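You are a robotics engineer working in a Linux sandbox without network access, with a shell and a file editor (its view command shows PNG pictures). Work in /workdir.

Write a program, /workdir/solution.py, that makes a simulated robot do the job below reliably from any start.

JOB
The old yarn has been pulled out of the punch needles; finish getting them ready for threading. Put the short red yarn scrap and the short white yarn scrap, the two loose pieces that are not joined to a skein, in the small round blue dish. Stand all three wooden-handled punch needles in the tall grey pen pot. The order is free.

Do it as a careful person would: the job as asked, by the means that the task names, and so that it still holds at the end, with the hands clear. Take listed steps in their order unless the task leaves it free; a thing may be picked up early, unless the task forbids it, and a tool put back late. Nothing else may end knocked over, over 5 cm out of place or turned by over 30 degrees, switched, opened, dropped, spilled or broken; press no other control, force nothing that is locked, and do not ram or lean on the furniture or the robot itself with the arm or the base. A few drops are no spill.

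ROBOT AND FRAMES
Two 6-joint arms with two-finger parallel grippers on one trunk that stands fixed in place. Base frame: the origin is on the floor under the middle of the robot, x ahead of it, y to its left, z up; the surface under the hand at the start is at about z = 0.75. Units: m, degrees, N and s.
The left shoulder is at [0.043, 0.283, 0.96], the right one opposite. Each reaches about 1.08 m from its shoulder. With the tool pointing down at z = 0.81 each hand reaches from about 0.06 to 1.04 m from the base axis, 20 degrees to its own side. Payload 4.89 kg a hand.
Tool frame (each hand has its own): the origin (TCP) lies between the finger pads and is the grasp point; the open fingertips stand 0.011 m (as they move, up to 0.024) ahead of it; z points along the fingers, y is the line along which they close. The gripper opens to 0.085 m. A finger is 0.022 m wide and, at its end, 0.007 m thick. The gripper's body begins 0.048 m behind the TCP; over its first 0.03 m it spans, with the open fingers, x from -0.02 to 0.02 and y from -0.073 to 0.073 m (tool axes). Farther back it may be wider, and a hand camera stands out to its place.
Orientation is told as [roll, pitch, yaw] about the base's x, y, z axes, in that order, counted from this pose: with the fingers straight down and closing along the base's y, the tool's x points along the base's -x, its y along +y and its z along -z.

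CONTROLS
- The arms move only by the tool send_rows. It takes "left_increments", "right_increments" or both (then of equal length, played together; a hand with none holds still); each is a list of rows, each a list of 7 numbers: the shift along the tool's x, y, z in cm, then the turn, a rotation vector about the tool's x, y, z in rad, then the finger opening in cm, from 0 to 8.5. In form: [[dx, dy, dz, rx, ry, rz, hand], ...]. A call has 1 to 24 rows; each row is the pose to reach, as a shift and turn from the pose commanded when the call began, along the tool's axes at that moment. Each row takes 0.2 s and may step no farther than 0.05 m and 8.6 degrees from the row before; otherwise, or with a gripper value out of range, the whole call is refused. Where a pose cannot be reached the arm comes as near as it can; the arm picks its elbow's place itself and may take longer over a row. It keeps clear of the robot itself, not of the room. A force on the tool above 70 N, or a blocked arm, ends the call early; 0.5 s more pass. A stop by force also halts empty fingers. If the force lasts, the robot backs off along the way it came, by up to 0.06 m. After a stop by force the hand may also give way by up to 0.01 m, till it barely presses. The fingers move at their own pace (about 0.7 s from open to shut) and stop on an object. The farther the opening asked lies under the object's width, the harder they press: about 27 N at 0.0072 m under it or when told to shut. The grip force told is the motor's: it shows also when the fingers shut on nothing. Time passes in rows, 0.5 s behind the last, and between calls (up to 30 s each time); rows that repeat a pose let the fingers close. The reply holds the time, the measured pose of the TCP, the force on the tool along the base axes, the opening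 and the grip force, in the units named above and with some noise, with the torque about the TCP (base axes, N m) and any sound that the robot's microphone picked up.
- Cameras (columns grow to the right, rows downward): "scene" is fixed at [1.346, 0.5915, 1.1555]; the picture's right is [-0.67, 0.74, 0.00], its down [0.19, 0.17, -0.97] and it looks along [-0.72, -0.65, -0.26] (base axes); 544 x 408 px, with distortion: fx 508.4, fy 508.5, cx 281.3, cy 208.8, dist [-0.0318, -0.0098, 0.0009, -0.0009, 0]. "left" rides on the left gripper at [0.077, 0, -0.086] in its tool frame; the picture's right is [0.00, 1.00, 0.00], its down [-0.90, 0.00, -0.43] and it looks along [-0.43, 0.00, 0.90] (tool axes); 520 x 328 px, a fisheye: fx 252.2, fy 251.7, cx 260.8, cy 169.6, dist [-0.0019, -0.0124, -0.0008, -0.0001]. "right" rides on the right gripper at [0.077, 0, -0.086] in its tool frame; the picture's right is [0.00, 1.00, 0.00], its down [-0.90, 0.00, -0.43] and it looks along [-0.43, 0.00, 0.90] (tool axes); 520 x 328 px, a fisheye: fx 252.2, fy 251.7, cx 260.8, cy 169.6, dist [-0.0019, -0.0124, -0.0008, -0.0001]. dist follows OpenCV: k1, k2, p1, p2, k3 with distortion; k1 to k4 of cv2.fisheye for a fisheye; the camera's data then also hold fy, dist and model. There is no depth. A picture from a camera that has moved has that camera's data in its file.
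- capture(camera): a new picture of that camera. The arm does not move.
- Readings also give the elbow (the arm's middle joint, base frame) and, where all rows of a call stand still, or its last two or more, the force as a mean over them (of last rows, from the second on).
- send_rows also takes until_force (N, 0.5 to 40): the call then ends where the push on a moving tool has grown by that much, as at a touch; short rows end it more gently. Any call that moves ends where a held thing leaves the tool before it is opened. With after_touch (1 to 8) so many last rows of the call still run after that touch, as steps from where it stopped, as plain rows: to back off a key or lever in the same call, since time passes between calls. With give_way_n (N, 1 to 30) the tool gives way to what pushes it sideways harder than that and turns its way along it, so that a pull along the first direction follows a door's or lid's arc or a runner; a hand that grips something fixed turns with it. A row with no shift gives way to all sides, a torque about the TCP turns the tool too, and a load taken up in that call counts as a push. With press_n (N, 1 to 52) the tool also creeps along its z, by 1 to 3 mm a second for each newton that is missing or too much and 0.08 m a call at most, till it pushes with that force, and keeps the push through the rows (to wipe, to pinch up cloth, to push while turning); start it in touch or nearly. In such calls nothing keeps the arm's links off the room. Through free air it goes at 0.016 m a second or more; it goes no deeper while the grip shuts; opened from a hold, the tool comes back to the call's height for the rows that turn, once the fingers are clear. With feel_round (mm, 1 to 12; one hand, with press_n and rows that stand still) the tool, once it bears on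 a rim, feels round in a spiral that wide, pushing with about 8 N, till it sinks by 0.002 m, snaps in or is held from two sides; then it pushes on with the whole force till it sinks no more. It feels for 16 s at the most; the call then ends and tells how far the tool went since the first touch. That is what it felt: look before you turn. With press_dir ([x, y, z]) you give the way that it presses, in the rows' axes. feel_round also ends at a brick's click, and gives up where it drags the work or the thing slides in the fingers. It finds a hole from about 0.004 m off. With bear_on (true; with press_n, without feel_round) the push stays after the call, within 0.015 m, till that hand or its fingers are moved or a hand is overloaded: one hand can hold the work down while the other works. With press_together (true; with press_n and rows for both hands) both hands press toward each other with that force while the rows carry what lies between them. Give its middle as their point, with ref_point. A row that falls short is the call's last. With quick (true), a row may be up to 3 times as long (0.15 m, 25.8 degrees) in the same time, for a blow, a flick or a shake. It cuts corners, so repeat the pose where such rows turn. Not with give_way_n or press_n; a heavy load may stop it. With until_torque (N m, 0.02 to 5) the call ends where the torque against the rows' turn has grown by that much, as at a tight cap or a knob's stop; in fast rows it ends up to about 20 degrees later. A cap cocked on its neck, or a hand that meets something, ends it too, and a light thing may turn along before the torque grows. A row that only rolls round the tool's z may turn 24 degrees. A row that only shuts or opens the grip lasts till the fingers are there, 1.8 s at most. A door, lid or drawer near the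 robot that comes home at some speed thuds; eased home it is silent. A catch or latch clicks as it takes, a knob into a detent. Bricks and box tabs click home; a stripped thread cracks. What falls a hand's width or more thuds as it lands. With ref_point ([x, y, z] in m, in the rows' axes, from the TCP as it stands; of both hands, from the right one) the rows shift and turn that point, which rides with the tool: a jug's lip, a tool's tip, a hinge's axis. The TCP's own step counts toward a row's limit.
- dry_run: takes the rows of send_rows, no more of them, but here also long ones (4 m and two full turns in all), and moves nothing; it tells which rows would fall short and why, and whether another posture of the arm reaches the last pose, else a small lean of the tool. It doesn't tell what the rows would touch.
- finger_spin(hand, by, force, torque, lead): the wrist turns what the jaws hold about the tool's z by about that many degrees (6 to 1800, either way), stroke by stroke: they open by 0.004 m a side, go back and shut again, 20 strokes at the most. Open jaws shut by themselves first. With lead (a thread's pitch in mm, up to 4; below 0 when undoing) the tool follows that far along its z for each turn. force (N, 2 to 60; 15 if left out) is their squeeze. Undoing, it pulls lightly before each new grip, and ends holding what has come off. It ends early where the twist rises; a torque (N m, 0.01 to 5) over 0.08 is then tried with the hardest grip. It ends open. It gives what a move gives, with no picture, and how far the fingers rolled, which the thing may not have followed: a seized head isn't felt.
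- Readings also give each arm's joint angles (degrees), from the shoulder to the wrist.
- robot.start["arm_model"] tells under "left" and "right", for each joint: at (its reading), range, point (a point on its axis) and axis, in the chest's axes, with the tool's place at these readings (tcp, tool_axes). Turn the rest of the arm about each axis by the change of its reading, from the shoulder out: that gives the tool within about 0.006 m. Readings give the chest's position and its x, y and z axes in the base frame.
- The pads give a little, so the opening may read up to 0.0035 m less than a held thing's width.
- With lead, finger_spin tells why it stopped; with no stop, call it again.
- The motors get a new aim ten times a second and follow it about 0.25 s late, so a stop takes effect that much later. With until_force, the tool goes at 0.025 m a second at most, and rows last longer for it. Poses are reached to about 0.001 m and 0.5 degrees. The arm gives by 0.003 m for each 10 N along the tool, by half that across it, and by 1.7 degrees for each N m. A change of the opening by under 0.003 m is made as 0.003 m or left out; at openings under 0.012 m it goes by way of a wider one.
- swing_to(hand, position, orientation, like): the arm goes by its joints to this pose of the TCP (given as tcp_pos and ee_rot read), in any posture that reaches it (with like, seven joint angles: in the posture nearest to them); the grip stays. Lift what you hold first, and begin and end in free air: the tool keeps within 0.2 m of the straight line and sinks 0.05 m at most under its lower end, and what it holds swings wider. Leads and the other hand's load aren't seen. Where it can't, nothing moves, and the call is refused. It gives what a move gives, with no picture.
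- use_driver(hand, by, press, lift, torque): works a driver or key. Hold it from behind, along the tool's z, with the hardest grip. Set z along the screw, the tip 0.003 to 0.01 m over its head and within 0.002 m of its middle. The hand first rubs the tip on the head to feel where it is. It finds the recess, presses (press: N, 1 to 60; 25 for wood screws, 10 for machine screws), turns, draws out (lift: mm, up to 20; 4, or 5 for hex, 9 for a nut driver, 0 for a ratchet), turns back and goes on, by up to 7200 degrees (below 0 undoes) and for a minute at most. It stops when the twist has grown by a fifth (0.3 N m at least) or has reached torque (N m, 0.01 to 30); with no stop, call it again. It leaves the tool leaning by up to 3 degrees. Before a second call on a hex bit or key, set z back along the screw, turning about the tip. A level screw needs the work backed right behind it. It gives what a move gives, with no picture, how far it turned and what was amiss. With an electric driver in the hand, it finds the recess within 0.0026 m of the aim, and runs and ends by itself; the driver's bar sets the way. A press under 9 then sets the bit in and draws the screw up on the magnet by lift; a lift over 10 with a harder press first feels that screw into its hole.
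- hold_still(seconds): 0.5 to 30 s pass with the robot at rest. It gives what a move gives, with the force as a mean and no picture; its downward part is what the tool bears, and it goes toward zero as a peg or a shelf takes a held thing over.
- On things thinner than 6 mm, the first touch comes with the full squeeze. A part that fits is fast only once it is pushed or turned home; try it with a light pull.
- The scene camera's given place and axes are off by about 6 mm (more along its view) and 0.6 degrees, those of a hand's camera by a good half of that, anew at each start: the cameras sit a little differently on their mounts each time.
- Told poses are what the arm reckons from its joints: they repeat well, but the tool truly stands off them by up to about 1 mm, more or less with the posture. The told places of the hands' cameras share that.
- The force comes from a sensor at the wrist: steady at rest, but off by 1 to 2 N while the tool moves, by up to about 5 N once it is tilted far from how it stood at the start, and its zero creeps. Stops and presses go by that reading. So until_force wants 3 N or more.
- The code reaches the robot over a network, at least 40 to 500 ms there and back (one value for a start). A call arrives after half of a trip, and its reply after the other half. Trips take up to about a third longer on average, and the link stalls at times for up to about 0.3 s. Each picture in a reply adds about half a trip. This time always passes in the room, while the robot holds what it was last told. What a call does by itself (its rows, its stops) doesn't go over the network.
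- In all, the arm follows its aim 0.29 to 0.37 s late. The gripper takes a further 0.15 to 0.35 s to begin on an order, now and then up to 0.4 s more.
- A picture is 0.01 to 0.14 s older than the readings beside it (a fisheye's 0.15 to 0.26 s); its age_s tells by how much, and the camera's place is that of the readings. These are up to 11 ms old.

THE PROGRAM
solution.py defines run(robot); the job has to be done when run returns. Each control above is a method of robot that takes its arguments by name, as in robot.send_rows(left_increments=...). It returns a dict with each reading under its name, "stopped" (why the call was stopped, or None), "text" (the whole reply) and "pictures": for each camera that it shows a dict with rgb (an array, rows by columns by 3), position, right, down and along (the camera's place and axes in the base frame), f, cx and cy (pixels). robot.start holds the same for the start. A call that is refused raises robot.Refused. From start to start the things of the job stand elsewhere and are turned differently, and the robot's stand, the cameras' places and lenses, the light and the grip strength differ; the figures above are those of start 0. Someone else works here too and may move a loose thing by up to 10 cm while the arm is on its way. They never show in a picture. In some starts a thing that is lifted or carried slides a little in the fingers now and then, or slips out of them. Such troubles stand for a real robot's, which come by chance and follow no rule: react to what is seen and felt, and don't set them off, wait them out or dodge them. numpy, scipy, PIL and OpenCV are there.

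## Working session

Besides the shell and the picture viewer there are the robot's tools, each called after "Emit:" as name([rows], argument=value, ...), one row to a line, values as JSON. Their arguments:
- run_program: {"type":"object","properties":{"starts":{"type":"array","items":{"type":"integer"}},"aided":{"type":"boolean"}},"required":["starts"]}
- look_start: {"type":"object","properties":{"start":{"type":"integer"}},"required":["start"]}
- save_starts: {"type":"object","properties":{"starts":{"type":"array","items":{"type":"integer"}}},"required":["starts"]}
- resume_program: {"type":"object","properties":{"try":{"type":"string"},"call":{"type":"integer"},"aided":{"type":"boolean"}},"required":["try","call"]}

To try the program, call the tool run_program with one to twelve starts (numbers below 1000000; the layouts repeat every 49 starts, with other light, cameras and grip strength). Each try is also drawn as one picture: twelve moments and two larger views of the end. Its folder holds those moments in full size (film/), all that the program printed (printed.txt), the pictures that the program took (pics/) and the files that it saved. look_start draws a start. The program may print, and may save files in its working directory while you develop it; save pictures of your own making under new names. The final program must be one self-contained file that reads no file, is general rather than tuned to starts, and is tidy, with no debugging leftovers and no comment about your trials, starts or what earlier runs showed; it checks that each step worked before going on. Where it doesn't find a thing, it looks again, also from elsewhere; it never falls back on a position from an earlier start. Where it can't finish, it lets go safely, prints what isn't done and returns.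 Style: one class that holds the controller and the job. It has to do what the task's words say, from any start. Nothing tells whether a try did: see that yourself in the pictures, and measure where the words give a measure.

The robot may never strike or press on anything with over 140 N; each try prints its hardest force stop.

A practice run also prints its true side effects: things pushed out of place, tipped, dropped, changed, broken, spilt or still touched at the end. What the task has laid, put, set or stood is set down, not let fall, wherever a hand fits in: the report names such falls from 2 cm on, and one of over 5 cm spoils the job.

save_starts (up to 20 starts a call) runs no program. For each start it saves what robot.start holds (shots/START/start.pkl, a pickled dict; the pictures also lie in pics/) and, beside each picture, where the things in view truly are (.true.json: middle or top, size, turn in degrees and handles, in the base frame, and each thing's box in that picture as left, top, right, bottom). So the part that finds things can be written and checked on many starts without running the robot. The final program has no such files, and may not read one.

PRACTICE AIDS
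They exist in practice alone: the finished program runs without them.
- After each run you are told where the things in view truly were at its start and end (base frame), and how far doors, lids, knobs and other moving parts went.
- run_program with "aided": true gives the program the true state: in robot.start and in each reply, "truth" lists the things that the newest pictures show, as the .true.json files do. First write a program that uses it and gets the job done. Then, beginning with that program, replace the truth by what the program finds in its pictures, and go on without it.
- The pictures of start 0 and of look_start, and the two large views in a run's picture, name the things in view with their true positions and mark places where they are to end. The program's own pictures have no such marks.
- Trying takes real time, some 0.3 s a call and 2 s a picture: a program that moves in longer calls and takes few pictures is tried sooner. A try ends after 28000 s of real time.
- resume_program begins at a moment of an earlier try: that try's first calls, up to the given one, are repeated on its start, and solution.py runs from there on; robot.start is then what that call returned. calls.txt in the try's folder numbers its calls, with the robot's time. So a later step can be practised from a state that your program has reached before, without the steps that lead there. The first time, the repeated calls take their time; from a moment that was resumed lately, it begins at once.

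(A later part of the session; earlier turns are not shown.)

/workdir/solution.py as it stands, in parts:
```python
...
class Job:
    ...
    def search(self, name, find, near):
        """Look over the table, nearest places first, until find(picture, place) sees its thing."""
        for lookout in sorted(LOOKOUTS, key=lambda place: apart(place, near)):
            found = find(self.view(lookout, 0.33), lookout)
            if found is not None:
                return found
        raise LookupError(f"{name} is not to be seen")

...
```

```bash
cd /workdir; sed -n 740,1045p solution.py
```

```text
        self.travel(at(place + ahead * 0.02, 0.85), axes, WIDE)
        seen = [point for _, points, _ in self.find_yarn(self.look(), colour) for point in points]
        expected = scrap[apart(scrap, place) < 0.035]
        if np.percentile(gap_to(expected, seen), 80) > 0.006:
            raise RuntimeError(f"the {colour} scrap no longer lies where it was seen")
        self.move([(place, axes)], step=0.02, rest=2, opening=0.035)
        self.shift(UP * -0.018, step=0.002, touch=3.5)
        self.shift(UP * 0.0012)
        self.set_fingers(0)
        if self.width() > 0.003:
            self.set_fingers(0.035)
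            raise RuntimeError("the fingers shut on something thicker than yarn")
        self.lifted_yarn = True
        self.move([(place + UP * 0.04, axes), (at(place + ahead * 0.05, 0.99), axes)], step=0.02, rest=2)
        if not self.yarn_hangs(self.look(), colour):
            self.lay_scrap_back()
            raise RuntimeError(f"the {colour} scrap did not come up")

    def lay_scrap_back(self):
        """Open the fingers only at the table, in case yarn still hangs from them."""
        self.travel(*self.taken_from, step=0.02)
        self.let_yarn_go()

    def let_yarn_go(self):
        self.set_fingers(0.018)
        self.shift(UP * 0.07, step=0.015)

    def coil_scrap(self, colour):
        """Hang the held scrap over the dish and lower it in a spiral, so that it coils up inside."""
        twist = self.twist(*self.pose)
        for _ in range(4):
            heading = bearing(self.twisted(at(self.dish, 0.99), -UP, np.clip(twist, -165, 165))[:, 0])
            self.travel(at(self.dish - level(heading) * 0.04, 0.99), aim(heading, 0, 180), step=0.02)
            picture = self.look()
            if not self.yarn_hangs(picture, colour):
                raise RuntimeError(f"the {colour} scrap has left the fingers")
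            aimed_at, self.dish = self.dish, self.find_dish(picture, self.dish, 0.13)
            if self.dish is None:
                self.dish = self.find_dish_while_carrying(aimed_at, twist)
            if apart(self.dish, aimed_at) < 0.015:
                break
        else:
            raise RuntimeError("the dish cannot be made out")
        spiral = [(heading + np.sign(twist) * angle, radius, height) for angle, radius, height in SPIRAL]
        self.move([(at(self.dish - level(toward) * radius, height), aim(toward, 0, 180))
                   for toward, radius, height in spiral], step=0.012)
        self.let_yarn_go()

    def tuck_scrap(self, heading):
        """Pinch yarn that hangs out of the dish, just outside the rim, and lay that part inside."""
        outside, inside = (self.dish + level(heading) * radius for radius in (DISH_RADIUS + 0.015, -0.008))
        axes = min((aim(heading, 0, roll) for roll in (0, 180)), key=lambda axes: abs(self.twist(outside, axes)))
        self.travel(at(outside, 0.84), axes, 0.035)
        self.move([(at(outside, 0.805), axes)], step=0.005, touch=3.5)
        self.set_fingers(0)
        self.move([(at(outside, 0.83), axes), (at(inside, 0.83), axes), (at(inside, 0.788), axes)], step=0.008)
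        self.let_yarn_go()

    def find_dish_while_carrying(self, near, twist):
        """Look for the dish from around a point, with the fingers still pointing down."""
        for heading in range(0, 360, 60):
            place = at(near + level(heading) * 0.09, 1.02)
            axes = self.twisted(place, -UP, twist)
            place[0] -= self.intrusion(*self.balls(place, axes, 0), 0.02)
            self.travel(place, axes, step=0.02)
            dish = self.find_dish(self.look(), near, 0.16)
            if dish is not None:
                return dish
        raise LookupError("the dish is not to be seen")

    # ------------------------------------------------------------------ the needles

    def stand_needle(self):
        """Have one go at a needle; true once all are seen to stand in the pot."""
        before = self.pot
        self.inspect_pot()
        confirmed = bool(self.needle) and apart(before, self.pot) < 0.006
        if not self.needle:
            needle = self.next_needle()
            if needle is None:
                return True
            self.take_needle(*needle)
        if self.needle:
            self.insert_needle(confirmed)
        return False

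    def next_needle(self):
        """A lying needle as seen from right above it; none if all stand in the pot."""
        near = self.seen_at.get("needle", self.pose[0])
        for _ in range(4):
            needle = self.choose_needle(self.view(at(near, TABLE), 0.26))
            for place in OVERVIEWS:
                needle = needle or self.choose_needle(self.view(place, 0.33))
            if needle is None and self.stood == NEEDLES:
                return None
            collar, heading = needle or self.search("a needle", lambda seen, _: self.choose_needle(seen), near)
            looked_at, near = near, collar + level(heading) * 0.03
            self.seen_at["needle"] = near
            if apart(near, looked_at) < 0.05:
                break
        return collar, heading

    def choose_needle(self, picture):
        """Of the needles lying in view the one nearest the pot, and rather one whose shaft can be reached."""
        needles = [needle for needle in self.find_needles(picture) if apart(needle[0], self.pot) > POT_RADIUS]
        return min(needles, key=lambda n: apart(n[0], self.pot) + (self.shaft_pose(*n) is None), default=None)

    def shaft_pose(self, collar, heading):
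        """The tool's pose that holds a lying needle's shaft, leaning toward its handle, if there is one."""
        axis = unit(level(heading) - UP * 0.022)
        for tilt in (0, 6, -6, 12, -12, 18, -18):
            axes = turn(axis, tilt) @ aim(heading, 35, 180)
            place = collar - axis * GRIP - axes[:, 2] * 0.0155 + UP * abs(tilt) * 0.00025
            if self.fits_on_table(place, axes, 0.024):
                return place, axes
        return None

    def take_needle(self, collar, heading):
        """Pick a needle up by its shaft; one that lies awkwardly is laid straight instead."""
        pose = self.shaft_pose(collar, heading)
        if pose:
            self.travel(pose[0] + UP * 0.045 - level(heading) * 0.005, pose[1], 0.024)
            collar, heading = self.confirm_needle(collar, heading)
            pose = self.shaft_pose(collar, heading)
        if pose:
            place, axes = pose
            self.move([(place - level(heading) * 0.004 + UP * 0.008, axes), pose], step=0.005, touch=5)
        if not pose or np.linalg.norm(self.pose[0] - pose[0]) > 0.005:
            self.straighten_needle(collar, heading)
            return
        self.set_fingers(0)
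        if not EMPTY < self.width() < 0.007:
            self.set_fingers(0.024)
            raise RuntimeError("the fingers missed the needle's shaft")
        place, axes = self.taken_from = self.pose
        self.needle = axes.T @ (collar - place), axes.T @ unit(level(heading) - UP * 0.022)
        self.shift(UP * 0.03, step=0.01)

    def confirm_needle(self, collar, heading):
        """A last close look at the needle under the hand."""
        for seen, toward in self.find_needles(self.look()):
            if apart(seen, collar) < 0.01 and level(toward) @ level(heading) > 0.98:
                return seen, toward
        raise RuntimeError("the needle no longer lies where it was seen")

    def straighten_needle(self, collar, heading):
        """Carry a needle by its handle to a bare place and lay it there with its tip toward the arm."""
        room = at(self.find_room(self.view((0.5, 0.05, TABLE), 0.33)), NEEDLE_AXIS)
        swing = turn(UP, self.arm_heading(room) + 25 - heading)
        belly = collar + level(heading) * 0.03
        for lean, veer, side in itertools.product(range(0, 41, 5), VEERS, (1, -1)):
            pointing = aim(self.arm_heading(belly) + veer, lean)[:, 2]
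            closing = unit(np.cross(pointing, level(heading) * side))
            axes = np.column_stack([np.cross(closing, pointing), closing, pointing])
            offset = pointing * (0.014 * abs(closing[2]) + 0.003 * abs(axes[2, 0]) + 0.0125)
            if (self.fits_on_table(belly - offset, axes, 0.03)
                    and self.fits_on_table(room - swing @ offset, swing @ axes, 0.03)):
                break
        else:
            raise RuntimeError("a needle lies where the hand does not fit")
        self.travel(belly - offset - pointing * 0.06, axes, 0.06)
        self.confirm_needle(collar, heading)
        self.set_fingers(0.029)
        self.move([(belly - offset, axes)], step=0.005, touch=5)
        self.set_fingers(0.008)
        if self.width() < 0.011:
            self.set_fingers(0.029)
            raise RuntimeError("the fingers missed the needle's handle")
        self.seen_at["needle"] = room
        place = room + swing @ (self.pose[0] - belly)
        self.shift(UP * 0.03, step=0.01)
        self.travel(place + UP * 0.02, swing @ axes, step=0.02)
        self.shift(UP * -0.022, step=0.003, touch=3.5)
        self.set_fingers(0.035)

    def toward_pot(self):
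        """The heading along which the hand comes up to the pot."""
        return bearing(self.pot - self.foot) + 12

    def holding(self, butt, heading, slant):
        """The tool's pose that puts the held needle's butt at a point, its tip slanting back from a heading."""
        axis = self.needle[1]
        axes = aim(heading, np.degrees(np.arctan2(axis[0], axis[2])) + slant)
        return butt - axes @ butt_of(*self.needle), axes

    def way_into_pot(self, heading):
        """Poses that bring the held needle over the pot and down to its floor, if the arm can take them.

        A needle cannot stand free. The first is set against the far wall, to lean across the pot;
        the others then stand upright in the gaps beside it.
        """
        ahead = level(heading)
        entry, seat = self.pot, self.pot + ahead * 0.02
        if self.stood:
            entry = self.pot + level(self.gap) * 0.0195
            seat = entry + ahead * np.interp(level(self.gap) @ ahead, (-1, 0.2), (0.012, 0))
        way = [(entry - ahead * 0.09, 0.895, 24), (entry - ahead * 0.02, 0.885, 26), (entry, 0.862, 24)]
        way += [(entry + (seat - entry) * part, height, slant) for part, height, slant in DESCENT]
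        leeway = [*range(9 if self.stood else 16), *range(-1, -6, -1)]
        choices = [[self.holding(at(butt, height), heading, slant + more) for more in leeway]
                   for butt, height, slant in way]
        way = [next((pose for pose in poses if self.fits(*pose, 0.016)), None) for poses in choices]
        return None if None in way else way

    def check_hold(self, held, tolerance, heading):
        """The way into the pot for the needle as it is seen to sit in the fingers."""
        if held and np.linalg.norm(butt_of(*held) - butt_of(*self.needle)) > tolerance:
            self.needle = held
        way = self.way_into_pot(heading)
        if held is None or way is None:
            self.lay_needle_back()
            raise RuntimeError("the needle cannot be stood in the pot as it is held")
        return way

    def insert_needle(self, confirmed):
        """Turn the held needle upright, lower it until it touches the pot's floor, and let go.

        The pot has to be made out on the way, unless a second close look has just confirmed its place.
        """
        heading = self.toward_pot()
        beside = self.pot - level(heading) * 0.15 + level(heading - 90) * 0.07
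        self.travel(*self.holding(at(beside, 0.895), heading, -18))
        picture = self.look()
        way = self.check_hold(self.find_held_needle(picture) or self.needle, 0.02, heading)
        pot = self.find_pot(picture, self.pot, 0.13)
        if not (confirmed if pot is None else apart(pot, self.pot) < 0.01):
            raise RuntimeError("the pen pot no longer stands where it was seen")
        self.move(way[:2], step=0.02, rest=2)
        way = self.check_hold(self.find_held_needle(self.look()), 0.005, heading)
        self.lower_needle(way)
        place, axes = self.pose
        deep = (place + axes @ butt_of(*self.needle))[2] < TABLE + 0.035
        if not (deep and (confirmed or self.behind_rim(self.look()))):
            self.move([pose for pose in way[::-1] if pose[0][2] > place[2]], step=0.01)
            if not deep:
                self.lay_needle_back()
            raise RuntimeError("the needle did not get into the pot")
        self.set_fingers(0.016)
        self.used_gaps.append(self.gap if self.stood else heading)
        self.needle, self.stood = None, self.stood + 1
        back = place - axes[:, 2] * 0.03
        self.move([(back, axes), (back - level(heading) * 0.05, axes)], step=0.012)

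    def lower_needle(self, way):
        """Go down until a touch. A needle that catches may swivel too easily to be felt, so look on the way."""
        for stage in (way[1:5], way[5:6]):
            free = self.move(stage, step=0.005, swing=3, touch=3.5)
            swivelled = self.find_swivel(self.look())
            if swivelled or not free:
                self.needle = swivelled or self.needle
                return
        if self.move(way[6:-1], step=0.005, swing=3, touch=3.5):
            self.move(way[-1:], step=0.002, touch=3.5)

    def lay_needle_back(self):
        """Put the held needle down where it was taken; if it droops, the table turns it level again."""
        if self.width() < EMPTY:
            raise RuntimeError("the needle has left the fingers")
        place, axes = self.taken_from
        axis = axes @ self.needle[1]
        ahead, length = unit(at(axes[:, 2], 0)), GRIP + BUTT
        droop = np.arctan2(-axis[2], axis @ ahead)
        arc = [(place + length * (ahead * (1 - np.cos(angle)) + UP * np.sin(angle)), axes)
               for angle in np.linspace(max(droop, 0), 0, 6)]
        self.travel(arc[0][0] + UP * 0.03, axes)
        self.move(arc, step=0.005, touch=12)
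        self.set_fingers(0.024)
        self.needle = None

    # ------------------------------------------------------------------ the job

    def repeat(self, step, times, *arguments):
        """Run a step until it tells that its work is done, beginning afresh after each mishap."""
        for _ in range(times):
            try:
                if step(*arguments):
                    return True
            except (RuntimeError, self.robot.Refused) as mishap:
                print(f"Trying again: {mishap}")
                if self.needle and self.width() < EMPTY:
                    self.needle, self.stood = None, self.stood + 1      # it may have fallen into the pot
            except LookupError as missing:
                print(f"Giving up: {missing}")
                break
        return False

    def withdraw(self):
        """Put down whatever is still held and take the hand clear."""
        if self.needle:
            self.lay_needle_back()
        self.travel(np.array([0.5, 0.2, 1.1]), aim(10, 0, 180), WIDE)
        return True

    def run(self):
        self.park_right_hand()
        ready = self.repeat(self.survey, 2)
        undone = [f"the {colour} scrap is not in the dish" for colour in COLOURS
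                  if not (ready and self.repeat(self.stow_scrap, 10, colour))]
        if not (ready and self.repeat(self.stand_needle, 18)):
            undone.append("not all needles are seen to stand in the pen pot")
        self.repeat(self.withdraw, 3)
        print("Not done: " + "; ".join(undone) if undone else "Done: scraps in the dish, needles in the pen pot.")


def run(robot):
    Job(robot).run()
```

Emit:
run_program(starts=[1969,31,30,122,980,35])

```text
start 1969: the program ran to its end; ended at 286 s after 132 calls; force stops 0; side effects: none; picture: runs/036_start1969/film.png
truly, at the start (base frame, m): white yarn scrap middle [0.492, -0.001, 0.753]; dish for yarn ends middle [0.649, -0.009, 0.773], turned 20.0 degrees; red yarn scrap middle [0.502, 0.116, 0.753]; punch needle middle [0.901, -0.017, 0.764], turned 171.0 degrees; pen pot middle [0.961, 0.172, 0.799], turned 125.0 degrees; punch needle middle [0.899, 0.014, 0.764], turned 168.0 degrees; punch needle middle [0.892, 0.049, 0.764], turned 170.0 degrees; yarn skein middle [0.664, 0.4, 0.79], turned 90.0 degrees; red yarn middle [0.695, 0.211, 0.753]; yarn skein middle [0.789, 0.43, 0.79], turned 90.0 degrees; embroidery frame middle [0.895, -0.33, 0.787], turned 90.0 degrees
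truly, at the end (base frame, m): white yarn scrap middle [0.643, -0.007, 0.761]; dish for yarn ends middle [0.649, -0.009, 0.773], turned 20.0 degrees; red yarn scrap middle [0.647, -0.002, 0.763]; punch needle middle [0.956, 0.154, 0.819], turned -179.0 degrees; pen pot middle [0.96, 0.174, 0.799], turned 125.0 degrees; punch needle middle [0.957, 0.193, 0.82], turned 175.0 degrees; punch needle middle [0.952, 0.174, 0.813], turned -178.0 degrees; red yarn middle [0.695, 0.211, 0.753]; yarn skein middle [0.664, 0.4, 0.79], turned 90.0 degrees
truly, parts that move: phone holder's jaw slides from 0 (shut) to 20 (open) mm: -0 at the start, -0 to -0 on the way, -0 at the end
Done: scraps in the dish, needles in the pen pot.

start 31: the program ran to its end; ended at 282 s after 140 calls; force stops 0; side effects: none; picture: runs/036_start31/film.png
truly, at the start (base frame, m): white yarn scrap middle [0.442, -0.051, 0.753]; dish for yarn ends middle [0.634, 0.014, 0.773], turned 75.0 degrees; red yarn scrap middle [0.452, 0.066, 0.753]; punch needle middle [0.851, -0.067, 0.764], turned 171.0 degrees; pen pot middle [0.935, 0.156, 0.799], turned -143.0 degrees; punch needle middle [0.849, -0.036, 0.764], turned 168.0 degrees; punch needle middle [0.842, -0.001, 0.764], turned 170.0 degrees; yarn skein middle [0.614, 0.35, 0.79], turned 90.0 degrees; yarn skein middle [0.739, 0.38, 0.79], turned 90.0 degrees; red yarn middle [0.645, 0.161, 0.753]; black yarn middle [0.862, 0.246, 0.754]; phone holder's jaw middle [1.019, 0.201, 1.034], slid to -0.0 (shut 0.0, open 0.02); marker pen middle [0.92, 0.315, 0.759], turned 168.0 degrees
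truly, at the end (base frame, m): white yarn scrap middle [0.63, 0.01, 0.76]; dish for yarn ends middle [0.634, 0.014, 0.773], turned 75.0 degrees; red yarn scrap middle [0.635, 0.02, 0.763]; punch needle middle [0.931, 0.138, 0.819], turned 177.0 degrees; pen pot middle [0.934, 0.158, 0.799], turned -144.0 degrees; punch needle middle [0.932, 0.177, 0.82], turned 173.0 degrees; punch needle middle [0.926, 0.158, 0.813], turned 179.0 degrees; yarn skein middle [0.614, 0.35, 0.79], turned 90.0 degrees; red yarn middle [0.645, 0.161, 0.753]; yarn skein middle [0.739, 0.38, 0.79], turned 90.0 degrees
truly, parts that move: phone holder's jaw slides from 0 (shut) to 20 (open) mm: -0 at the start, -0 to -0 on the way, -0 at the end
Done: scraps in the dish, needles in the pen pot.

start 30: the program ran to its end; ended at 265 s after 132 calls; force stops 0; side effects: none; picture: runs/036_start30/film.png
truly, at the start (base frame, m): white yarn scrap middle [0.492, -0.001, 0.753]; dish for yarn ends middle [0.722, 0.041, 0.773], turned 94.0 degrees; red yarn scrap middle [0.502, 0.116, 0.753]; punch needle middle [0.901, -0.017, 0.764], turned 171.0 degrees; pen pot middle [0.923, 0.212, 0.799], turned 174.0 degrees; punch needle middle [0.899, 0.014, 0.764], turned 168.0 degrees; punch needle middle [0.892, 0.049, 0.764], turned 170.0 degrees; yarn skein middle [0.664, 0.4, 0.79], turned 90.0 degrees; red yarn middle [0.695, 0.211, 0.753]; yarn skein middle [0.789, 0.43, 0.79], turned 90.0 degrees; black yarn middle [0.912, 0.296, 0.754]
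truly, at the end (base frame, m): white yarn scrap middle [0.716, 0.041, 0.76]; dish for yarn ends middle [0.722, 0.041, 0.773], turned 94.0 degrees; red yarn scrap middle [0.719, 0.049, 0.765]; punch needle middle [0.915, 0.196, 0.819], turned 178.0 degrees; pen pot middle [0.921, 0.215, 0.799], turned 175.0 degrees; punch needle middle [0.917, 0.235, 0.821], turned -176.0 degrees; punch needle middle [0.913, 0.217, 0.813], turned -177.0 degrees; red yarn middle [0.695, 0.211, 0.753]; yarn skein middle [0.664, 0.4, 0.79], turned 90.0 degrees
truly, parts that move: phone holder's jaw slides from 0 (shut) to 20 (open) mm: -0 at the start, -0 to -0 on the way, -0 at the end
Done: scraps in the dish, needles in the pen pot.

start 122: the program ran to its end; ended at 273 s after 142 calls; force stops 0; side effects: none; picture: runs/036_start122/film.png
truly, at the start (base frame, m): white yarn scrap middle [0.442, -0.101, 0.753]; dish for yarn ends middle [0.675, -0.1, 0.773], turned -81.0 degrees; red yarn scrap middle [0.452, 0.016, 0.753]; punch needle middle [0.851, -0.117, 0.764], turned 171.0 degrees; pen pot middle [1.002, -0.037, 0.799], turned 161.0 degrees; punch needle middle [0.849, -0.086, 0.764], turned 168.0 degrees; punch needle middle [0.842, -0.051, 0.764], turned 170.0 degrees; embroidery frame middle [0.845, -0.43, 0.787], turned 90.0 degrees; red yarn middle [0.645, 0.111, 0.753]; yarn skein middle [0.614, 0.3, 0.79], turned 90.0 degrees; yarn skein middle [0.739, 0.33, 0.79], turned 90.0 degrees; phone holder's jaw middle [1.019, 0.151, 1.034], slid to -0.0 (shut 0.0, open 0.02); black yarn middle [0.862, 0.196, 0.754]
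truly, at the end (base frame, m): white yarn scrap middle [0.671, -0.098, 0.76]; dish for yarn ends middle [0.675, -0.1, 0.773], turned -81.0 degrees; red yarn scrap middle [0.672, -0.091, 0.766]; punch needle middle [0.991, -0.053, 0.819], turned 164.0 degrees; pen pot middle [1.001, -0.037, 0.799], turned 161.0 degrees; punch needle middle [0.994, -0.035, 0.808], turned 167.0 degrees; punch needle middle [0.999, -0.018, 0.823], turned 170.0 degrees; yarn skein middle [0.614, 0.3, 0.79], turned 90.0 degrees; red yarn middle [0.645, 0.111, 0.753]; yarn skein middle [0.739, 0.33, 0.79], turned 90.0 degrees
truly, parts that move: phone holder's jaw slides from 0 (shut) to 20 (open) mm: -0 at the start, -0 to -0 on the way, -0 at the end
Done: scraps in the dish, needles in the pen pot.

start 980: the program ran to its end; ended at 261 s after 132 calls; force stops 0; side effects: none; picture: runs/036_start980/film.png
truly, at the start (base frame, m): white yarn scrap middle [0.492, -0.001, 0.753]; dish for yarn ends middle [0.709, 0.067, 0.773], turned 134.0 degrees; red yarn scrap middle [0.502, 0.116, 0.753]; punch needle middle [0.901, -0.017, 0.764], turned 171.0 degrees; pen pot middle [1.048, 0.145, 0.799], turned 12.0 degrees; punch needle middle [0.899, 0.014, 0.764], turned 168.0 degrees; punch needle middle [0.892, 0.049, 0.764], turned 170.0 degrees; red yarn middle [0.695, 0.211, 0.753]; yarn skein middle [0.664, 0.4, 0.79], turned 90.0 degrees
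truly, at the end (base frame, m): white yarn scrap middle [0.706, 0.072, 0.761]; dish for yarn ends middle [0.709, 0.067, 0.773], turned 134.0 degrees; red yarn scrap middle [0.705, 0.07, 0.765]; punch needle middle [1.039, 0.128, 0.819], turned 174.0 degrees; pen pot middle [1.046, 0.146, 0.799], turned 13.0 degrees; punch needle middle [1.045, 0.167, 0.82], turned 167.0 degrees; punch needle middle [1.039, 0.148, 0.813], turned 178.0 degrees; red yarn middle [0.695, 0.211, 0.753]; yarn skein middle [0.664, 0.4, 0.79], turned 90.0 degrees
truly, parts that move: phone holder's jaw slides from 0 (shut) to 20 (open) mm: -0 at the start, -0 to -0 on the way, -0 at the end
Done: scraps in the dish, needles in the pen pot.

start 35: the program ran to its end; ended at 335 s after 152 calls; force stops 0; side effects: none; picture: runs/036_start35/film.png
truly, at the start (base frame, m): white yarn scrap middle [0.442, -0.001, 0.753]; dish for yarn ends middle [0.797, 0.163, 0.773], turned 66.0 degrees; red yarn scrap middle [0.452, 0.116, 0.753]; punch needle middle [0.851, -0.017, 0.764], turned 171.0 degrees; pen pot middle [0.989, 0.038, 0.799], turned 21.0 degrees; punch needle middle [0.849, 0.014, 0.764], turned 168.0 degrees; punch needle middle [0.842, 0.049, 0.764], turned 170.0 degrees; yarn skein middle [0.614, 0.4, 0.79], turned 90.0 degrees; red yarn middle [0.645, 0.211, 0.753]; yarn skein middle [0.739, 0.43, 0.79], turned 90.0 degrees; phone holder's jaw middle [1.019, 0.251, 1.034], slid to -0.0 (shut 0.0, open 0.02)
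truly, at the end (base frame, m): white yarn scrap middle [0.792, 0.162, 0.765]; dish for yarn ends middle [0.797, 0.163, 0.773], turned 66.0 degrees; red yarn scrap middle [0.798, 0.169, 0.767]; punch needle middle [0.98, 0.024, 0.819], turned 164.0 degrees; pen pot middle [0.991, 0.039, 0.799], turned 21.0 degrees; punch needle middle [0.985, 0.043, 0.808], turned 167.0 degrees; punch needle middle [0.99, 0.06, 0.823], turned -180.0 degrees; red yarn middle [0.645, 0.211, 0.753]; yarn skein middle [0.614, 0.4, 0.79], turned 90.0 degrees
truly, parts that move: phone holder's jaw slides from 0 (shut) to 20 (open) mm: -0 at the start, -0 to -0 on the way, -0 at the end
Done: scraps in the dish, needles in the pen pot.
```

```bash
cd /workdir; python - <<'E'
import random,glob,re
used={int(re.search(r'start(\d+)',p).group(1)) for p in glob.glob('runs/*start*')}
used|={int(p.split('/')[-1]) for p in glob.glob('shots/*') if p.split('/')[-1].isdigit()}
random.seed(77)
lay=list(range(39)); random.shuffle(lay)
out=[]
for l in lay:
    while True:
        s=l+49*random.randrange(50,20000)
        if s not in used: break
    out.append(s)
print(out[:12],[s%49 for s in out[:12]]);print(out[12:24],[s%49 for s in out[12:24]]);print(out[24:],[s%49 for s in out[24:]])
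E
cp solution.py dev/solution_v3.py
```

```text
[901756, 705124, 958296, 867475, 124982, 162751, 342912, 530501, 143351, 154864, 928708, 742988] [9, 14, 3, 28, 32, 22, 10, 27, 26, 24, 11, 1]
[129814, 866247, 173413, 439074, 716533, 888816, 197505, 566708, 852951, 92953, 651248, 937734] [13, 25, 2, 34, 6, 5, 35, 23, 8, 0, 38, 21]
[974843, 854981, 400334, 354352, 921954, 760742, 648938, 224597, 619525, 22988, 58836, 86304, 798516, 65778, 577334] [37, 29, 4, 33, 19, 17, 31, 30, 18, 7, 36, 15, 12, 20, 16]
```

Emit:
run_program(starts=[901756,705124,958296,867475,124982,162751,342912,530501,143351,154864,928708,742988])

```text
start 901756: the program ran to its end; ended at 281 s after 132 calls; force stops 0; side effects: none; picture: runs/037_start901756/film.png
truly, at the start (base frame, m): white yarn scrap middle [0.492, -0.001, 0.753]; dish for yarn ends middle [0.649, -0.009, 0.773], turned 20.0 degrees; red yarn scrap middle [0.502, 0.116, 0.753]; punch needle middle [0.901, -0.017, 0.764], turned 171.0 degrees; pen pot middle [0.961, 0.172, 0.799], turned 125.0 degrees; punch needle middle [0.899, 0.014, 0.764], turned 168.0 degrees; punch needle middle [0.892, 0.049, 0.764], turned 170.0 degrees; yarn skein middle [0.664, 0.4, 0.79], turned 90.0 degrees; red yarn middle [0.695, 0.211, 0.753]
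truly, at the end (base frame, m): white yarn scrap middle [0.645, -0.007, 0.76]; dish for yarn ends middle [0.649, -0.009, 0.773], turned 20.0 degrees; red yarn scrap middle [0.648, -0.002, 0.764]; punch needle middle [0.951, 0.155, 0.819], turned 173.0 degrees; pen pot middle [0.958, 0.173, 0.799], turned 124.0 degrees; punch needle middle [0.956, 0.193, 0.821], turned 164.0 degrees; punch needle middle [0.951, 0.175, 0.813], turned 172.0 degrees; red yarn middle [0.695, 0.211, 0.753]; yarn skein middle [0.664, 0.4, 0.79], turned 90.0 degrees
truly, parts that move: phone holder's jaw slides from 0 (shut) to 20 (open) mm: -0 at the start, -0 to -0 on the way, -0 at the end
Done: scraps in the dish, needles in the pen pot.

start 705124: the program ran to its end; ended at 280 s after 132 calls; force stops 0; side effects: none; picture: runs/037_start705124/film.png
truly, at the start (base frame, m): white yarn scrap middle [0.492, -0.051, 0.753]; dish for yarn ends middle [0.652, -0.008, 0.773], turned -161.0 degrees; red yarn scrap middle [0.502, 0.066, 0.753]; punch needle middle [0.901, -0.067, 0.764], turned 171.0 degrees; pen pot middle [1.028, 0.145, 0.799], turned 7.0 degrees; punch needle middle [0.899, -0.036, 0.764], turned 168.0 degrees; punch needle middle [0.892, -0.001, 0.764], turned 170.0 degrees; yarn skein middle [0.664, 0.35, 0.79], turned 90.0 degrees; yarn skein middle [0.789, 0.38, 0.79], turned 90.0 degrees; red yarn middle [0.695, 0.161, 0.753]
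truly, at the end (base frame, m): white yarn scrap middle [0.645, -0.008, 0.761]; dish for yarn ends middle [0.652, -0.008, 0.773], turned -161.0 degrees; red yarn scrap middle [0.652, -0.001, 0.762]; punch needle middle [1.019, 0.129, 0.819], turned 176.0 degrees; pen pot middle [1.027, 0.146, 0.799], turned 7.0 degrees; punch needle middle [1.026, 0.167, 0.821], turned 174.0 degrees; punch needle middle [1.019, 0.149, 0.813], turned 177.0 degrees; yarn skein middle [0.664, 0.35, 0.79], turned 90.0 degrees; red yarn middle [0.695, 0.161, 0.753]
truly, parts that move: phone holder's jaw slides from 0 (shut) to 20 (open) mm: -0 at the start, -0 to -0 on the way, -0 at the end
Done: scraps in the dish, needles in the pen pot.

start 958296: the program ran to its end; ended at 321 s after 132 calls; force stops 0; side effects: none; picture: runs/037_start958296/film.png
truly, at the start (base frame, m): white yarn scrap middle [0.392, -0.051, 0.753]; dish for yarn ends middle [0.564, -0.043, 0.773], turned 155.0 degrees; red yarn scrap middle [0.402, 0.066, 0.753]; punch needle middle [0.801, -0.067, 0.764], turned 171.0 degrees; pen pot middle [0.96, 0.049, 0.799], turned -171.0 degrees; punch needle middle [0.799, -0.036, 0.764], turned 168.0 degrees; punch needle middle [0.792, -0.001, 0.764], turned 170.0 degrees; yarn skein middle [0.564, 0.35, 0.79], turned 90.0 degrees; embroidery frame middle [0.795, -0.379, 0.787], turned 90.0 degrees; yarn skein middle [0.689, 0.38, 0.79], turned 90.0 degrees; red yarn middle [0.595, 0.161, 0.753]; phone holder's jaw middle [0.969, 0.202, 1.034], slid to -0.0 (shut 0.0, open 0.02); black yarn middle [0.811, 0.247, 0.754]
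truly, at the end (base frame, m): white yarn scrap middle [0.559, -0.043, 0.76]; dish for yarn ends middle [0.564, -0.043, 0.773], turned 155.0 degrees; red yarn scrap middle [0.576, -0.047, 0.766]; punch needle middle [0.949, 0.038, 0.819], turned 167.0 degrees; pen pot middle [0.958, 0.055, 0.799], turned -171.0 degrees; punch needle middle [0.958, 0.075, 0.821], turned 161.0 degrees; punch needle middle [0.951, 0.057, 0.813], turned 167.0 degrees; yarn skein middle [0.564, 0.35, 0.79], turned 90.0 degrees; red yarn middle [0.595, 0.161, 0.753]; yarn skein middle [0.689, 0.38, 0.79], turned 90.0 degrees
truly, parts that move: phone holder's jaw slides from 0 (shut) to 20 (open) mm: -0 at the start, -0 to -0 on the way, -0 at the end
Done: scraps in the dish, needles in the pen pot.

start 867475: the program ran to its end; ended at 269 s after 132 calls; force stops 0; side effects: none; picture: runs/037_start867475/film.png
truly, at the start (base frame, m): white yarn scrap middle [0.492, -0.051, 0.753]; dish for yarn ends middle [0.664, -0.046, 0.773], turned 130.0 degrees; red yarn scrap middle [0.502, 0.066, 0.753]; punch needle middle [0.901, -0.067, 0.764], turned 171.0 degrees; pen pot middle [0.957, 0.124, 0.799], turned 44.0 degrees; punch needle middle [0.899, -0.036, 0.764], turned 168.0 degrees; punch needle middle [0.892, -0.001, 0.764], turned 170.0 degrees; yarn skein middle [0.664, 0.35, 0.79], turned 90.0 degrees; red yarn middle [0.695, 0.161, 0.753]
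truly, at the end (base frame, m): white yarn scrap middle [0.659, -0.044, 0.76]; dish for yarn ends middle [0.664, -0.046, 0.773], turned 130.0 degrees; red yarn scrap middle [0.663, -0.038, 0.765]; punch needle middle [0.949, 0.107, 0.819], turned 172.0 degrees; pen pot middle [0.955, 0.126, 0.799], turned 44.0 degrees; punch needle middle [0.953, 0.145, 0.821], turned 159.0 degrees; punch needle middle [0.948, 0.127, 0.813], turned 172.0 degrees; yarn skein middle [0.664, 0.35, 0.79], turned 90.0 degrees; red yarn middle [0.695, 0.161, 0.753]
truly, parts that move: phone holder's jaw slides from 0 (shut) to 20 (open) mm: -0 at the start, -0 to -0 on the way, -0 at the end
Done: scraps in the dish, needles in the pen pot.

start 124982: the program ran to its end; ended at 272 s after 132 calls; force stops 0; side effects: none; picture: runs/037_start124982/film.png
truly, at the start (base frame, m): white yarn scrap middle [0.392, -0.051, 0.753]; dish for yarn ends middle [0.627, -0.016, 0.773], turned 92.0 degrees; red yarn scrap middle [0.402, 0.066, 0.753]; punch needle middle [0.801, -0.067, 0.764], turned 171.0 degrees; pen pot middle [0.842, 0.129, 0.799], turned -158.0 degrees; punch needle middle [0.799, -0.036, 0.764], turned 168.0 degrees; punch needle middle [0.792, -0.001, 0.764], turned 170.0 degrees; embroidery frame middle [0.795, -0.379, 0.787], turned 90.0 degrees; yarn skein middle [0.564, 0.35, 0.79], turned 90.0 degrees; red yarn middle [0.595, 0.161, 0.753]; yarn skein middle [0.689, 0.38, 0.79], turned 90.0 degrees
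truly, at the end (base frame, m): white yarn scrap middle [0.622, -0.015, 0.76]; dish for yarn ends middle [0.627, -0.016, 0.773], turned 92.0 degrees; red yarn scrap middle [0.626, -0.009, 0.764]; punch needle middle [0.835, 0.11, 0.819], turned 171.0 degrees; pen pot middle [0.841, 0.129, 0.799], turned -158.0 degrees; punch needle middle [0.84, 0.148, 0.82], turned 169.0 degrees; punch needle middle [0.833, 0.13, 0.813], turned 176.0 degrees; yarn skein middle [0.564, 0.35, 0.79], turned 90.0 degrees; red yarn middle [0.595, 0.161, 0.753]; yarn skein middle [0.689, 0.38, 0.79], turned 90.0 degrees
truly, parts that move: phone holder's jaw slides from 0 (shut) to 20 (open) mm: -0 at the start, -0 to -0 on the way, -0 at the end
Done: scraps in the dish, needles in the pen pot.

start 162751: the program ran to its end; ended at 306 s after 132 calls; force stops 0; side effects: none; picture: runs/037_start162751/film.png
truly, at the start (base frame, m): white yarn scrap middle [0.442, -0.001, 0.753]; dish for yarn ends middle [0.609, 0.051, 0.773], turned -57.0 degrees; red yarn scrap middle [0.452, 0.116, 0.753]; punch needle middle [0.851, -0.017, 0.764], turned 171.0 degrees; pen pot middle [0.947, 0.162, 0.799], turned -69.0 degrees; punch needle middle [0.849, 0.014, 0.764], turned 168.0 degrees; punch needle middle [0.842, 0.049, 0.764], turned 170.0 degrees; red yarn middle [0.645, 0.211, 0.753]; yarn skein middle [0.614, 0.4, 0.79], turned 90.0 degrees; yarn skein middle [0.739, 0.43, 0.79], turned 90.0 degrees; embroidery frame middle [0.845, -0.33, 0.787], turned 90.0 degrees; black yarn middle [0.862, 0.296, 0.754]
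truly, at the end (base frame, m): white yarn scrap middle [0.604, 0.053, 0.761]; dish for yarn ends middle [0.609, 0.051, 0.773], turned -57.0 degrees; red yarn scrap middle [0.606, 0.058, 0.765]; punch needle middle [0.937, 0.144, 0.819], turned 171.0 degrees; pen pot middle [0.946, 0.161, 0.799], turned -69.0 degrees; punch needle middle [0.94, 0.181, 0.821], turned 166.0 degrees; punch needle middle [0.938, 0.163, 0.812], turned 172.0 degrees; red yarn middle [0.645, 0.211, 0.753]; yarn skein middle [0.614, 0.4, 0.79], turned 90.0 degrees
truly, parts that move: phone holder's jaw slides from 0 (shut) to 20 (open) mm: -0 at the start, -0 to -0 on the way, -0 at the end
Done: scraps in the dish, needles in the pen pot.

start 342912: the program ran to its end; ended at 288 s after 132 calls; force stops 0; side effects: none; picture: runs/037_start342912/film.png
truly, at the start (base frame, m): white yarn scrap middle [0.392, -0.001, 0.753]; dish for yarn ends middle [0.556, 0.073, 0.773], turned -128.0 degrees; red yarn scrap middle [0.402, 0.116, 0.753]; punch needle middle [0.801, -0.017, 0.764], turned 171.0 degrees; pen pot middle [0.827, 0.16, 0.799], turned -57.0 degrees; punch needle middle [0.799, 0.014, 0.764], turned 168.0 degrees; punch needle middle [0.792, 0.049, 0.764], turned 170.0 degrees; red yarn middle [0.595, 0.211, 0.753]; yarn skein middle [0.564, 0.4, 0.79], turned 90.0 degrees; yarn skein middle [0.689, 0.43, 0.79], turned 90.0 degrees
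truly, at the end (base frame, m): white yarn scrap middle [0.554, 0.079, 0.76]; dish for yarn ends middle [0.556, 0.073, 0.773], turned -128.0 degrees; red yarn scrap middle [0.561, 0.078, 0.762]; punch needle middle [0.821, 0.142, 0.819], turned 171.0 degrees; pen pot middle [0.826, 0.161, 0.799], turned -57.0 degrees; punch needle middle [0.826, 0.181, 0.82], turned 172.0 degrees; punch needle middle [0.819, 0.162, 0.813], turned 177.0 degrees; red yarn middle [0.595, 0.211, 0.753]; yarn skein middle [0.564, 0.4, 0.79], turned 90.0 degrees; yarn skein middle [0.689, 0.43, 0.79], turned 90.0 degrees
truly, parts that move: phone holder's jaw slides from 0 (shut) to 20 (open) mm: -0 at the start, -0 to -0 on the way, -0 at the end
Done: scraps in the dish, needles in the pen pot.

start 530501: the program ran to its end; ended at 303 s after 132 calls; force stops 0; side effects: none; picture: runs/037_start530501/film.png
truly, at the start (base frame, m): white yarn scrap middle [0.442, -0.051, 0.753]; dish for yarn ends middle [0.599, 0.019, 0.773], turned 146.0 degrees; red yarn scrap middle [0.452, 0.066, 0.753]; punch needle middle [0.851, -0.067, 0.764], turned 171.0 degrees; pen pot middle [0.988, 0.167, 0.799], turned -98.0 degrees; punch needle middle [0.849, -0.036, 0.764], turned 168.0 degrees; punch needle middle [0.842, -0.001, 0.764], turned 170.0 degrees; yarn skein middle [0.614, 0.35, 0.79], turned 90.0 degrees; red yarn middle [0.645, 0.161, 0.753]
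truly, at the end (base frame, m): white yarn scrap middle [0.596, 0.021, 0.76]; dish for yarn ends middle [0.599, 0.019, 0.773], turned 146.0 degrees; red yarn scrap middle [0.592, 0.021, 0.765]; punch needle middle [0.979, 0.149, 0.819], turned 173.0 degrees; pen pot middle [0.987, 0.167, 0.799], turned -98.0 degrees; punch needle middle [0.983, 0.187, 0.821], turned 178.0 degrees; punch needle middle [0.979, 0.168, 0.812], turned 173.0 degrees; yarn skein middle [0.614, 0.35, 0.79], turned 90.0 degrees; red yarn middle [0.645, 0.161, 0.753]; yarn skein middle [0.739, 0.38, 0.79], turned 90.0 degrees
truly, parts that move: phone holder's jaw slides from 0 (shut) to 20 (open) mm: -0 at the start, -0 to -0 on the way, -0 at the end
Done: scraps in the dish, needles in the pen pot.

start 143351: the program ran to its end; ended at 282 s after 140 calls; force stops 0; side effects: none; picture: runs/037_start143351/film.png
truly, at the start (base frame, m): white yarn scrap middle [0.492, -0.101, 0.753]; dish for yarn ends middle [0.666, -0.079, 0.773], turned 132.0 degrees; red yarn scrap middle [0.502, 0.016, 0.753]; punch needle middle [0.901, -0.117, 0.764], turned 171.0 degrees; pen pot middle [1.02, 0.053, 0.799], turned 176.0 degrees; punch needle middle [0.899, -0.086, 0.764], turned 168.0 degrees; punch needle middle [0.892, -0.051, 0.764], turned 170.0 degrees; yarn skein middle [0.664, 0.3, 0.79], turned 90.0 degrees; embroidery frame middle [0.895, -0.43, 0.787], turned 90.0 degrees
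truly, at the end (base frame, m): white yarn scrap middle [0.663, -0.08, 0.761]; dish for yarn ends middle [0.666, -0.079, 0.773], turned 132.0 degrees; red yarn scrap middle [0.664, -0.078, 0.763]; punch needle middle [1.013, 0.035, 0.819], turned 172.0 degrees; pen pot middle [1.02, 0.053, 0.799], turned 176.0 degrees; punch needle middle [1.017, 0.073, 0.82], turned 171.0 degrees; punch needle middle [1.012, 0.055, 0.812], turned 176.0 degrees; yarn skein middle [0.664, 0.3, 0.79], turned 90.0 degrees; red yarn middle [0.695, 0.111, 0.753]; yarn skein middle [0.789, 0.33, 0.79], turned 90.0 degrees
truly, parts that move: phone holder's jaw slides from 0 (shut) to 20 (open) mm: -0 at the start, -0 to -0 on the way, -0 at the end
Done: scraps in the dish, needles in the pen pot.

start 154864: the program ran to its end; ended at 291 s after 142 calls; force stops 0; side effects: none; picture: runs/037_start154864/film.png
truly, at the start (base frame, m): white yarn scrap middle [0.442, -0.101, 0.753]; dish for yarn ends middle [0.675, -0.1, 0.773], turned -81.0 degrees; red yarn scrap middle [0.452, 0.016, 0.753]; punch needle middle [0.851, -0.117, 0.764], turned 171.0 degrees; pen pot middle [1.002, -0.037, 0.799], turned 161.0 degrees; punch needle middle [0.849, -0.086, 0.764], turned 168.0 degrees; punch needle middle [0.842, -0.051, 0.764], turned 170.0 degrees; yarn skein middle [0.614, 0.3, 0.79], turned 90.0 degrees; red yarn middle [0.645, 0.111, 0.753]; yarn skein middle [0.739, 0.33, 0.79], turned 90.0 degrees
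truly, at the end (base frame, m): white yarn scrap middle [0.672, -0.096, 0.761]; dish for yarn ends middle [0.675, -0.1, 0.773], turned -81.0 degrees; red yarn scrap middle [0.673, -0.092, 0.765]; punch needle middle [0.99, -0.051, 0.819], turned 163.0 degrees; pen pot middle [1.002, -0.036, 0.799], turned 162.0 degrees; punch needle middle [0.995, -0.031, 0.808], turned 167.0 degrees; punch needle middle [1.001, -0.015, 0.823], turned -179.0 degrees; yarn skein middle [0.614, 0.3, 0.79], turned 90.0 degrees; red yarn middle [0.645, 0.111, 0.753]; yarn skein middle [0.739, 0.33, 0.79], turned 90.0 degrees
truly, parts that move: phone holder's jaw slides from 0 (shut) to 20 (open) mm: -0 at the start, -0 to -0 on the way, -0 at the end
Done: scraps in the dish, needles in the pen pot.

start 928708: the program ran to its end; ended at 287 s after 132 calls; force stops 0; side effects: none; picture: runs/037_start928708/film.png
truly, at the start (base frame, m): white yarn scrap middle [0.492, -0.051, 0.753]; dish for yarn ends middle [0.713, -0.047, 0.773], turned 46.0 degrees; red yarn scrap middle [0.502, 0.066, 0.753]; punch needle middle [0.901, -0.067, 0.764], turned 171.0 degrees; pen pot middle [1.034, 0.083, 0.799], turned 135.0 degrees; punch needle middle [0.899, -0.036, 0.764], turned 168.0 degrees; punch needle middle [0.892, -0.001, 0.764], turned 170.0 degrees; yarn skein middle [0.664, 0.35, 0.79], turned 90.0 degrees; embroidery frame middle [0.895, -0.379, 0.787], turned 90.0 degrees; red yarn middle [0.695, 0.161, 0.753]; yarn skein middle [0.789, 0.38, 0.79], turned 90.0 degrees
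truly, at the end (base frame, m): white yarn scrap middle [0.707, -0.047, 0.76]; dish for yarn ends middle [0.713, -0.047, 0.773], turned 46.0 degrees; red yarn scrap middle [0.716, -0.038, 0.763]; punch needle middle [1.023, 0.068, 0.819], turned 167.0 degrees; pen pot middle [1.033, 0.085, 0.799], turned 135.0 degrees; punch needle middle [1.032, 0.105, 0.821], turned 171.0 degrees; punch needle middle [1.025, 0.088, 0.813], turned 168.0 degrees; yarn skein middle [0.664, 0.35, 0.79], turned 90.0 degrees; red yarn middle [0.695, 0.161, 0.753]
truly, parts that move: phone holder's jaw slides from 0 (shut) to 20 (open) mm: -0 at the start, -0 to -0 on the way, -0 at the end
Done: scraps in the dish, needles in the pen pot.

start 742988: the program ran to its end; ended at 296 s after 132 calls; force stops 0; side effects: none; picture: runs/037_start742988/film.png
truly, at the start (base frame, m): white yarn scrap middle [0.392, -0.051, 0.753]; dish for yarn ends middle [0.616, -0.043, 0.773], turned -155.0 degrees; red yarn scrap middle [0.402, 0.066, 0.753]; punch needle middle [0.801, -0.067, 0.764], turned 171.0 degrees; pen pot middle [0.941, 0.151, 0.799], turned 173.0 degrees; punch needle middle [0.799, -0.036, 0.764], turned 168.0 degrees; punch needle middle [0.792, -0.001, 0.764], turned 170.0 degrees; red yarn middle [0.595, 0.161, 0.753]; yarn skein middle [0.564, 0.35, 0.79], turned 90.0 degrees; phone holder's jaw middle [0.969, 0.201, 1.034], slid to -0.0 (shut 0.0, open 0.02); yarn skein middle [0.689, 0.38, 0.79], turned 90.0 degrees; black yarn middle [0.812, 0.246, 0.754]; embroidery frame middle [0.795, -0.38, 0.787], turned 90.0 degrees; marker pen middle [0.87, 0.315, 0.759], turned 168.0 degrees
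truly, at the end (base frame, m): white yarn scrap middle [0.614, -0.042, 0.761]; dish for yarn ends middle [0.616, -0.043, 0.773], turned -155.0 degrees; red yarn scrap middle [0.611, -0.036, 0.764]; punch needle middle [0.931, 0.134, 0.819], turned 171.0 degrees; pen pot middle [0.939, 0.152, 0.799], turned 173.0 degrees; punch needle middle [0.933, 0.173, 0.821], turned -157.0 degrees; punch needle middle [0.932, 0.154, 0.812], turned 174.0 degrees; yarn skein middle [0.564, 0.35, 0.79], turned 90.0 degrees; red yarn middle [0.595, 0.161, 0.753]; yarn skein middle [0.689, 0.38, 0.79], turned 90.0 degrees
truly, parts that move: phone holder's jaw slides from 0 (shut) to 20 (open) mm: -0 at the start, -0 to -0 on the way, -0 at the end
Done: scraps in the dish, needles in the pen pot.
```

```bash
cd /workdir; ls runs/037_start958296 runs/037_start958296/pics | head -80; cat runs/037_start958296/calls.txt | grep -n capture | head -50
```

```text
runs/037_start958296:
calls.txt
film
film.png
pics
printed.txt
solution.py

runs/037_start958296/pics:
000_left.json
000_left.png
000_right.json
000_right.png
000_scene.json
000_scene.png
005_left.json
005_left.png
008_left.json
008_left.png
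009_left.json
009_left.png
011_left.json
011_left.png
015_left.json
015_left.png
017_left.json
017_left.png
025_left.json
025_left.png
028_left.json
028_left.png
038_left.json
038_left.png
041_left.json
041_left.png
043_left.json
043_left.png
046_left.json
046_left.png
054_left.json
054_left.png
056_left.json
056_left.png
067_left.json
067_left.png
069_left.json
069_left.png
072_left.json
072_left.png
074_left.json
074_left.png
077_left.json
077_left.png
085_left.json
085_left.png
087_left.json
087_left.png
090_left.json
090_left.png
092_left.json
092_left.png
095_left.json
095_left.png
102_left.json
102_left.png
104_left.json
104_left.png
106_left.json
106_left.png
114_left.json
114_left.png
116_left.json
116_left.png
118_left.json
118_left.png
121_left.json
121_left.png
124_left.json
124_left.png
130_left.json
4:4 12.6 s capture
6:6 16.8 s capture
7:7 17.5 s capture
9:9 21.7 s capture
11:11 27.6 s capture
13:13 31.1 s capture
19:19 44.6 s capture
21:21 49.6 s capture
28:28 71.9 s capture
30:30 76.0 s capture
32:32 80.3 s capture
34:34 83.8 s capture
40:40 97.4 s capture
42:42 102.4 s capture
49:49 124.3 s capture
51:51 128.5 s capture
53:53 133.8 s capture
55:55 137.7 s capture
57:57 142.5 s capture
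63:63 159.3 s capture
65:65 163.7 s capture
67:67 169.0 s capture
69:69 171.6 s capture
72:72 177.5 s capture
77:77 191.4 s capture
79:79 195.2 s capture
81:81 199.9 s capture
87:87 216.7 s capture
89:89 220.9 s capture
91:91 226.2 s capture
93:93 228.7 s capture
96:96 234.3 s capture
101:101 248.2 s capture
103:103 252.1 s capture
105:105 256.6 s capture
111:111 273.0 s capture
113:113 277.3 s capture
115:115 282.5 s capture
117:117 285.1 s capture
120:120 290.9 s capture
125:125 304.8 s capture
127:127 308.6 s capture
129:129 312.2 s capture
131:131 316.8 s capture
```

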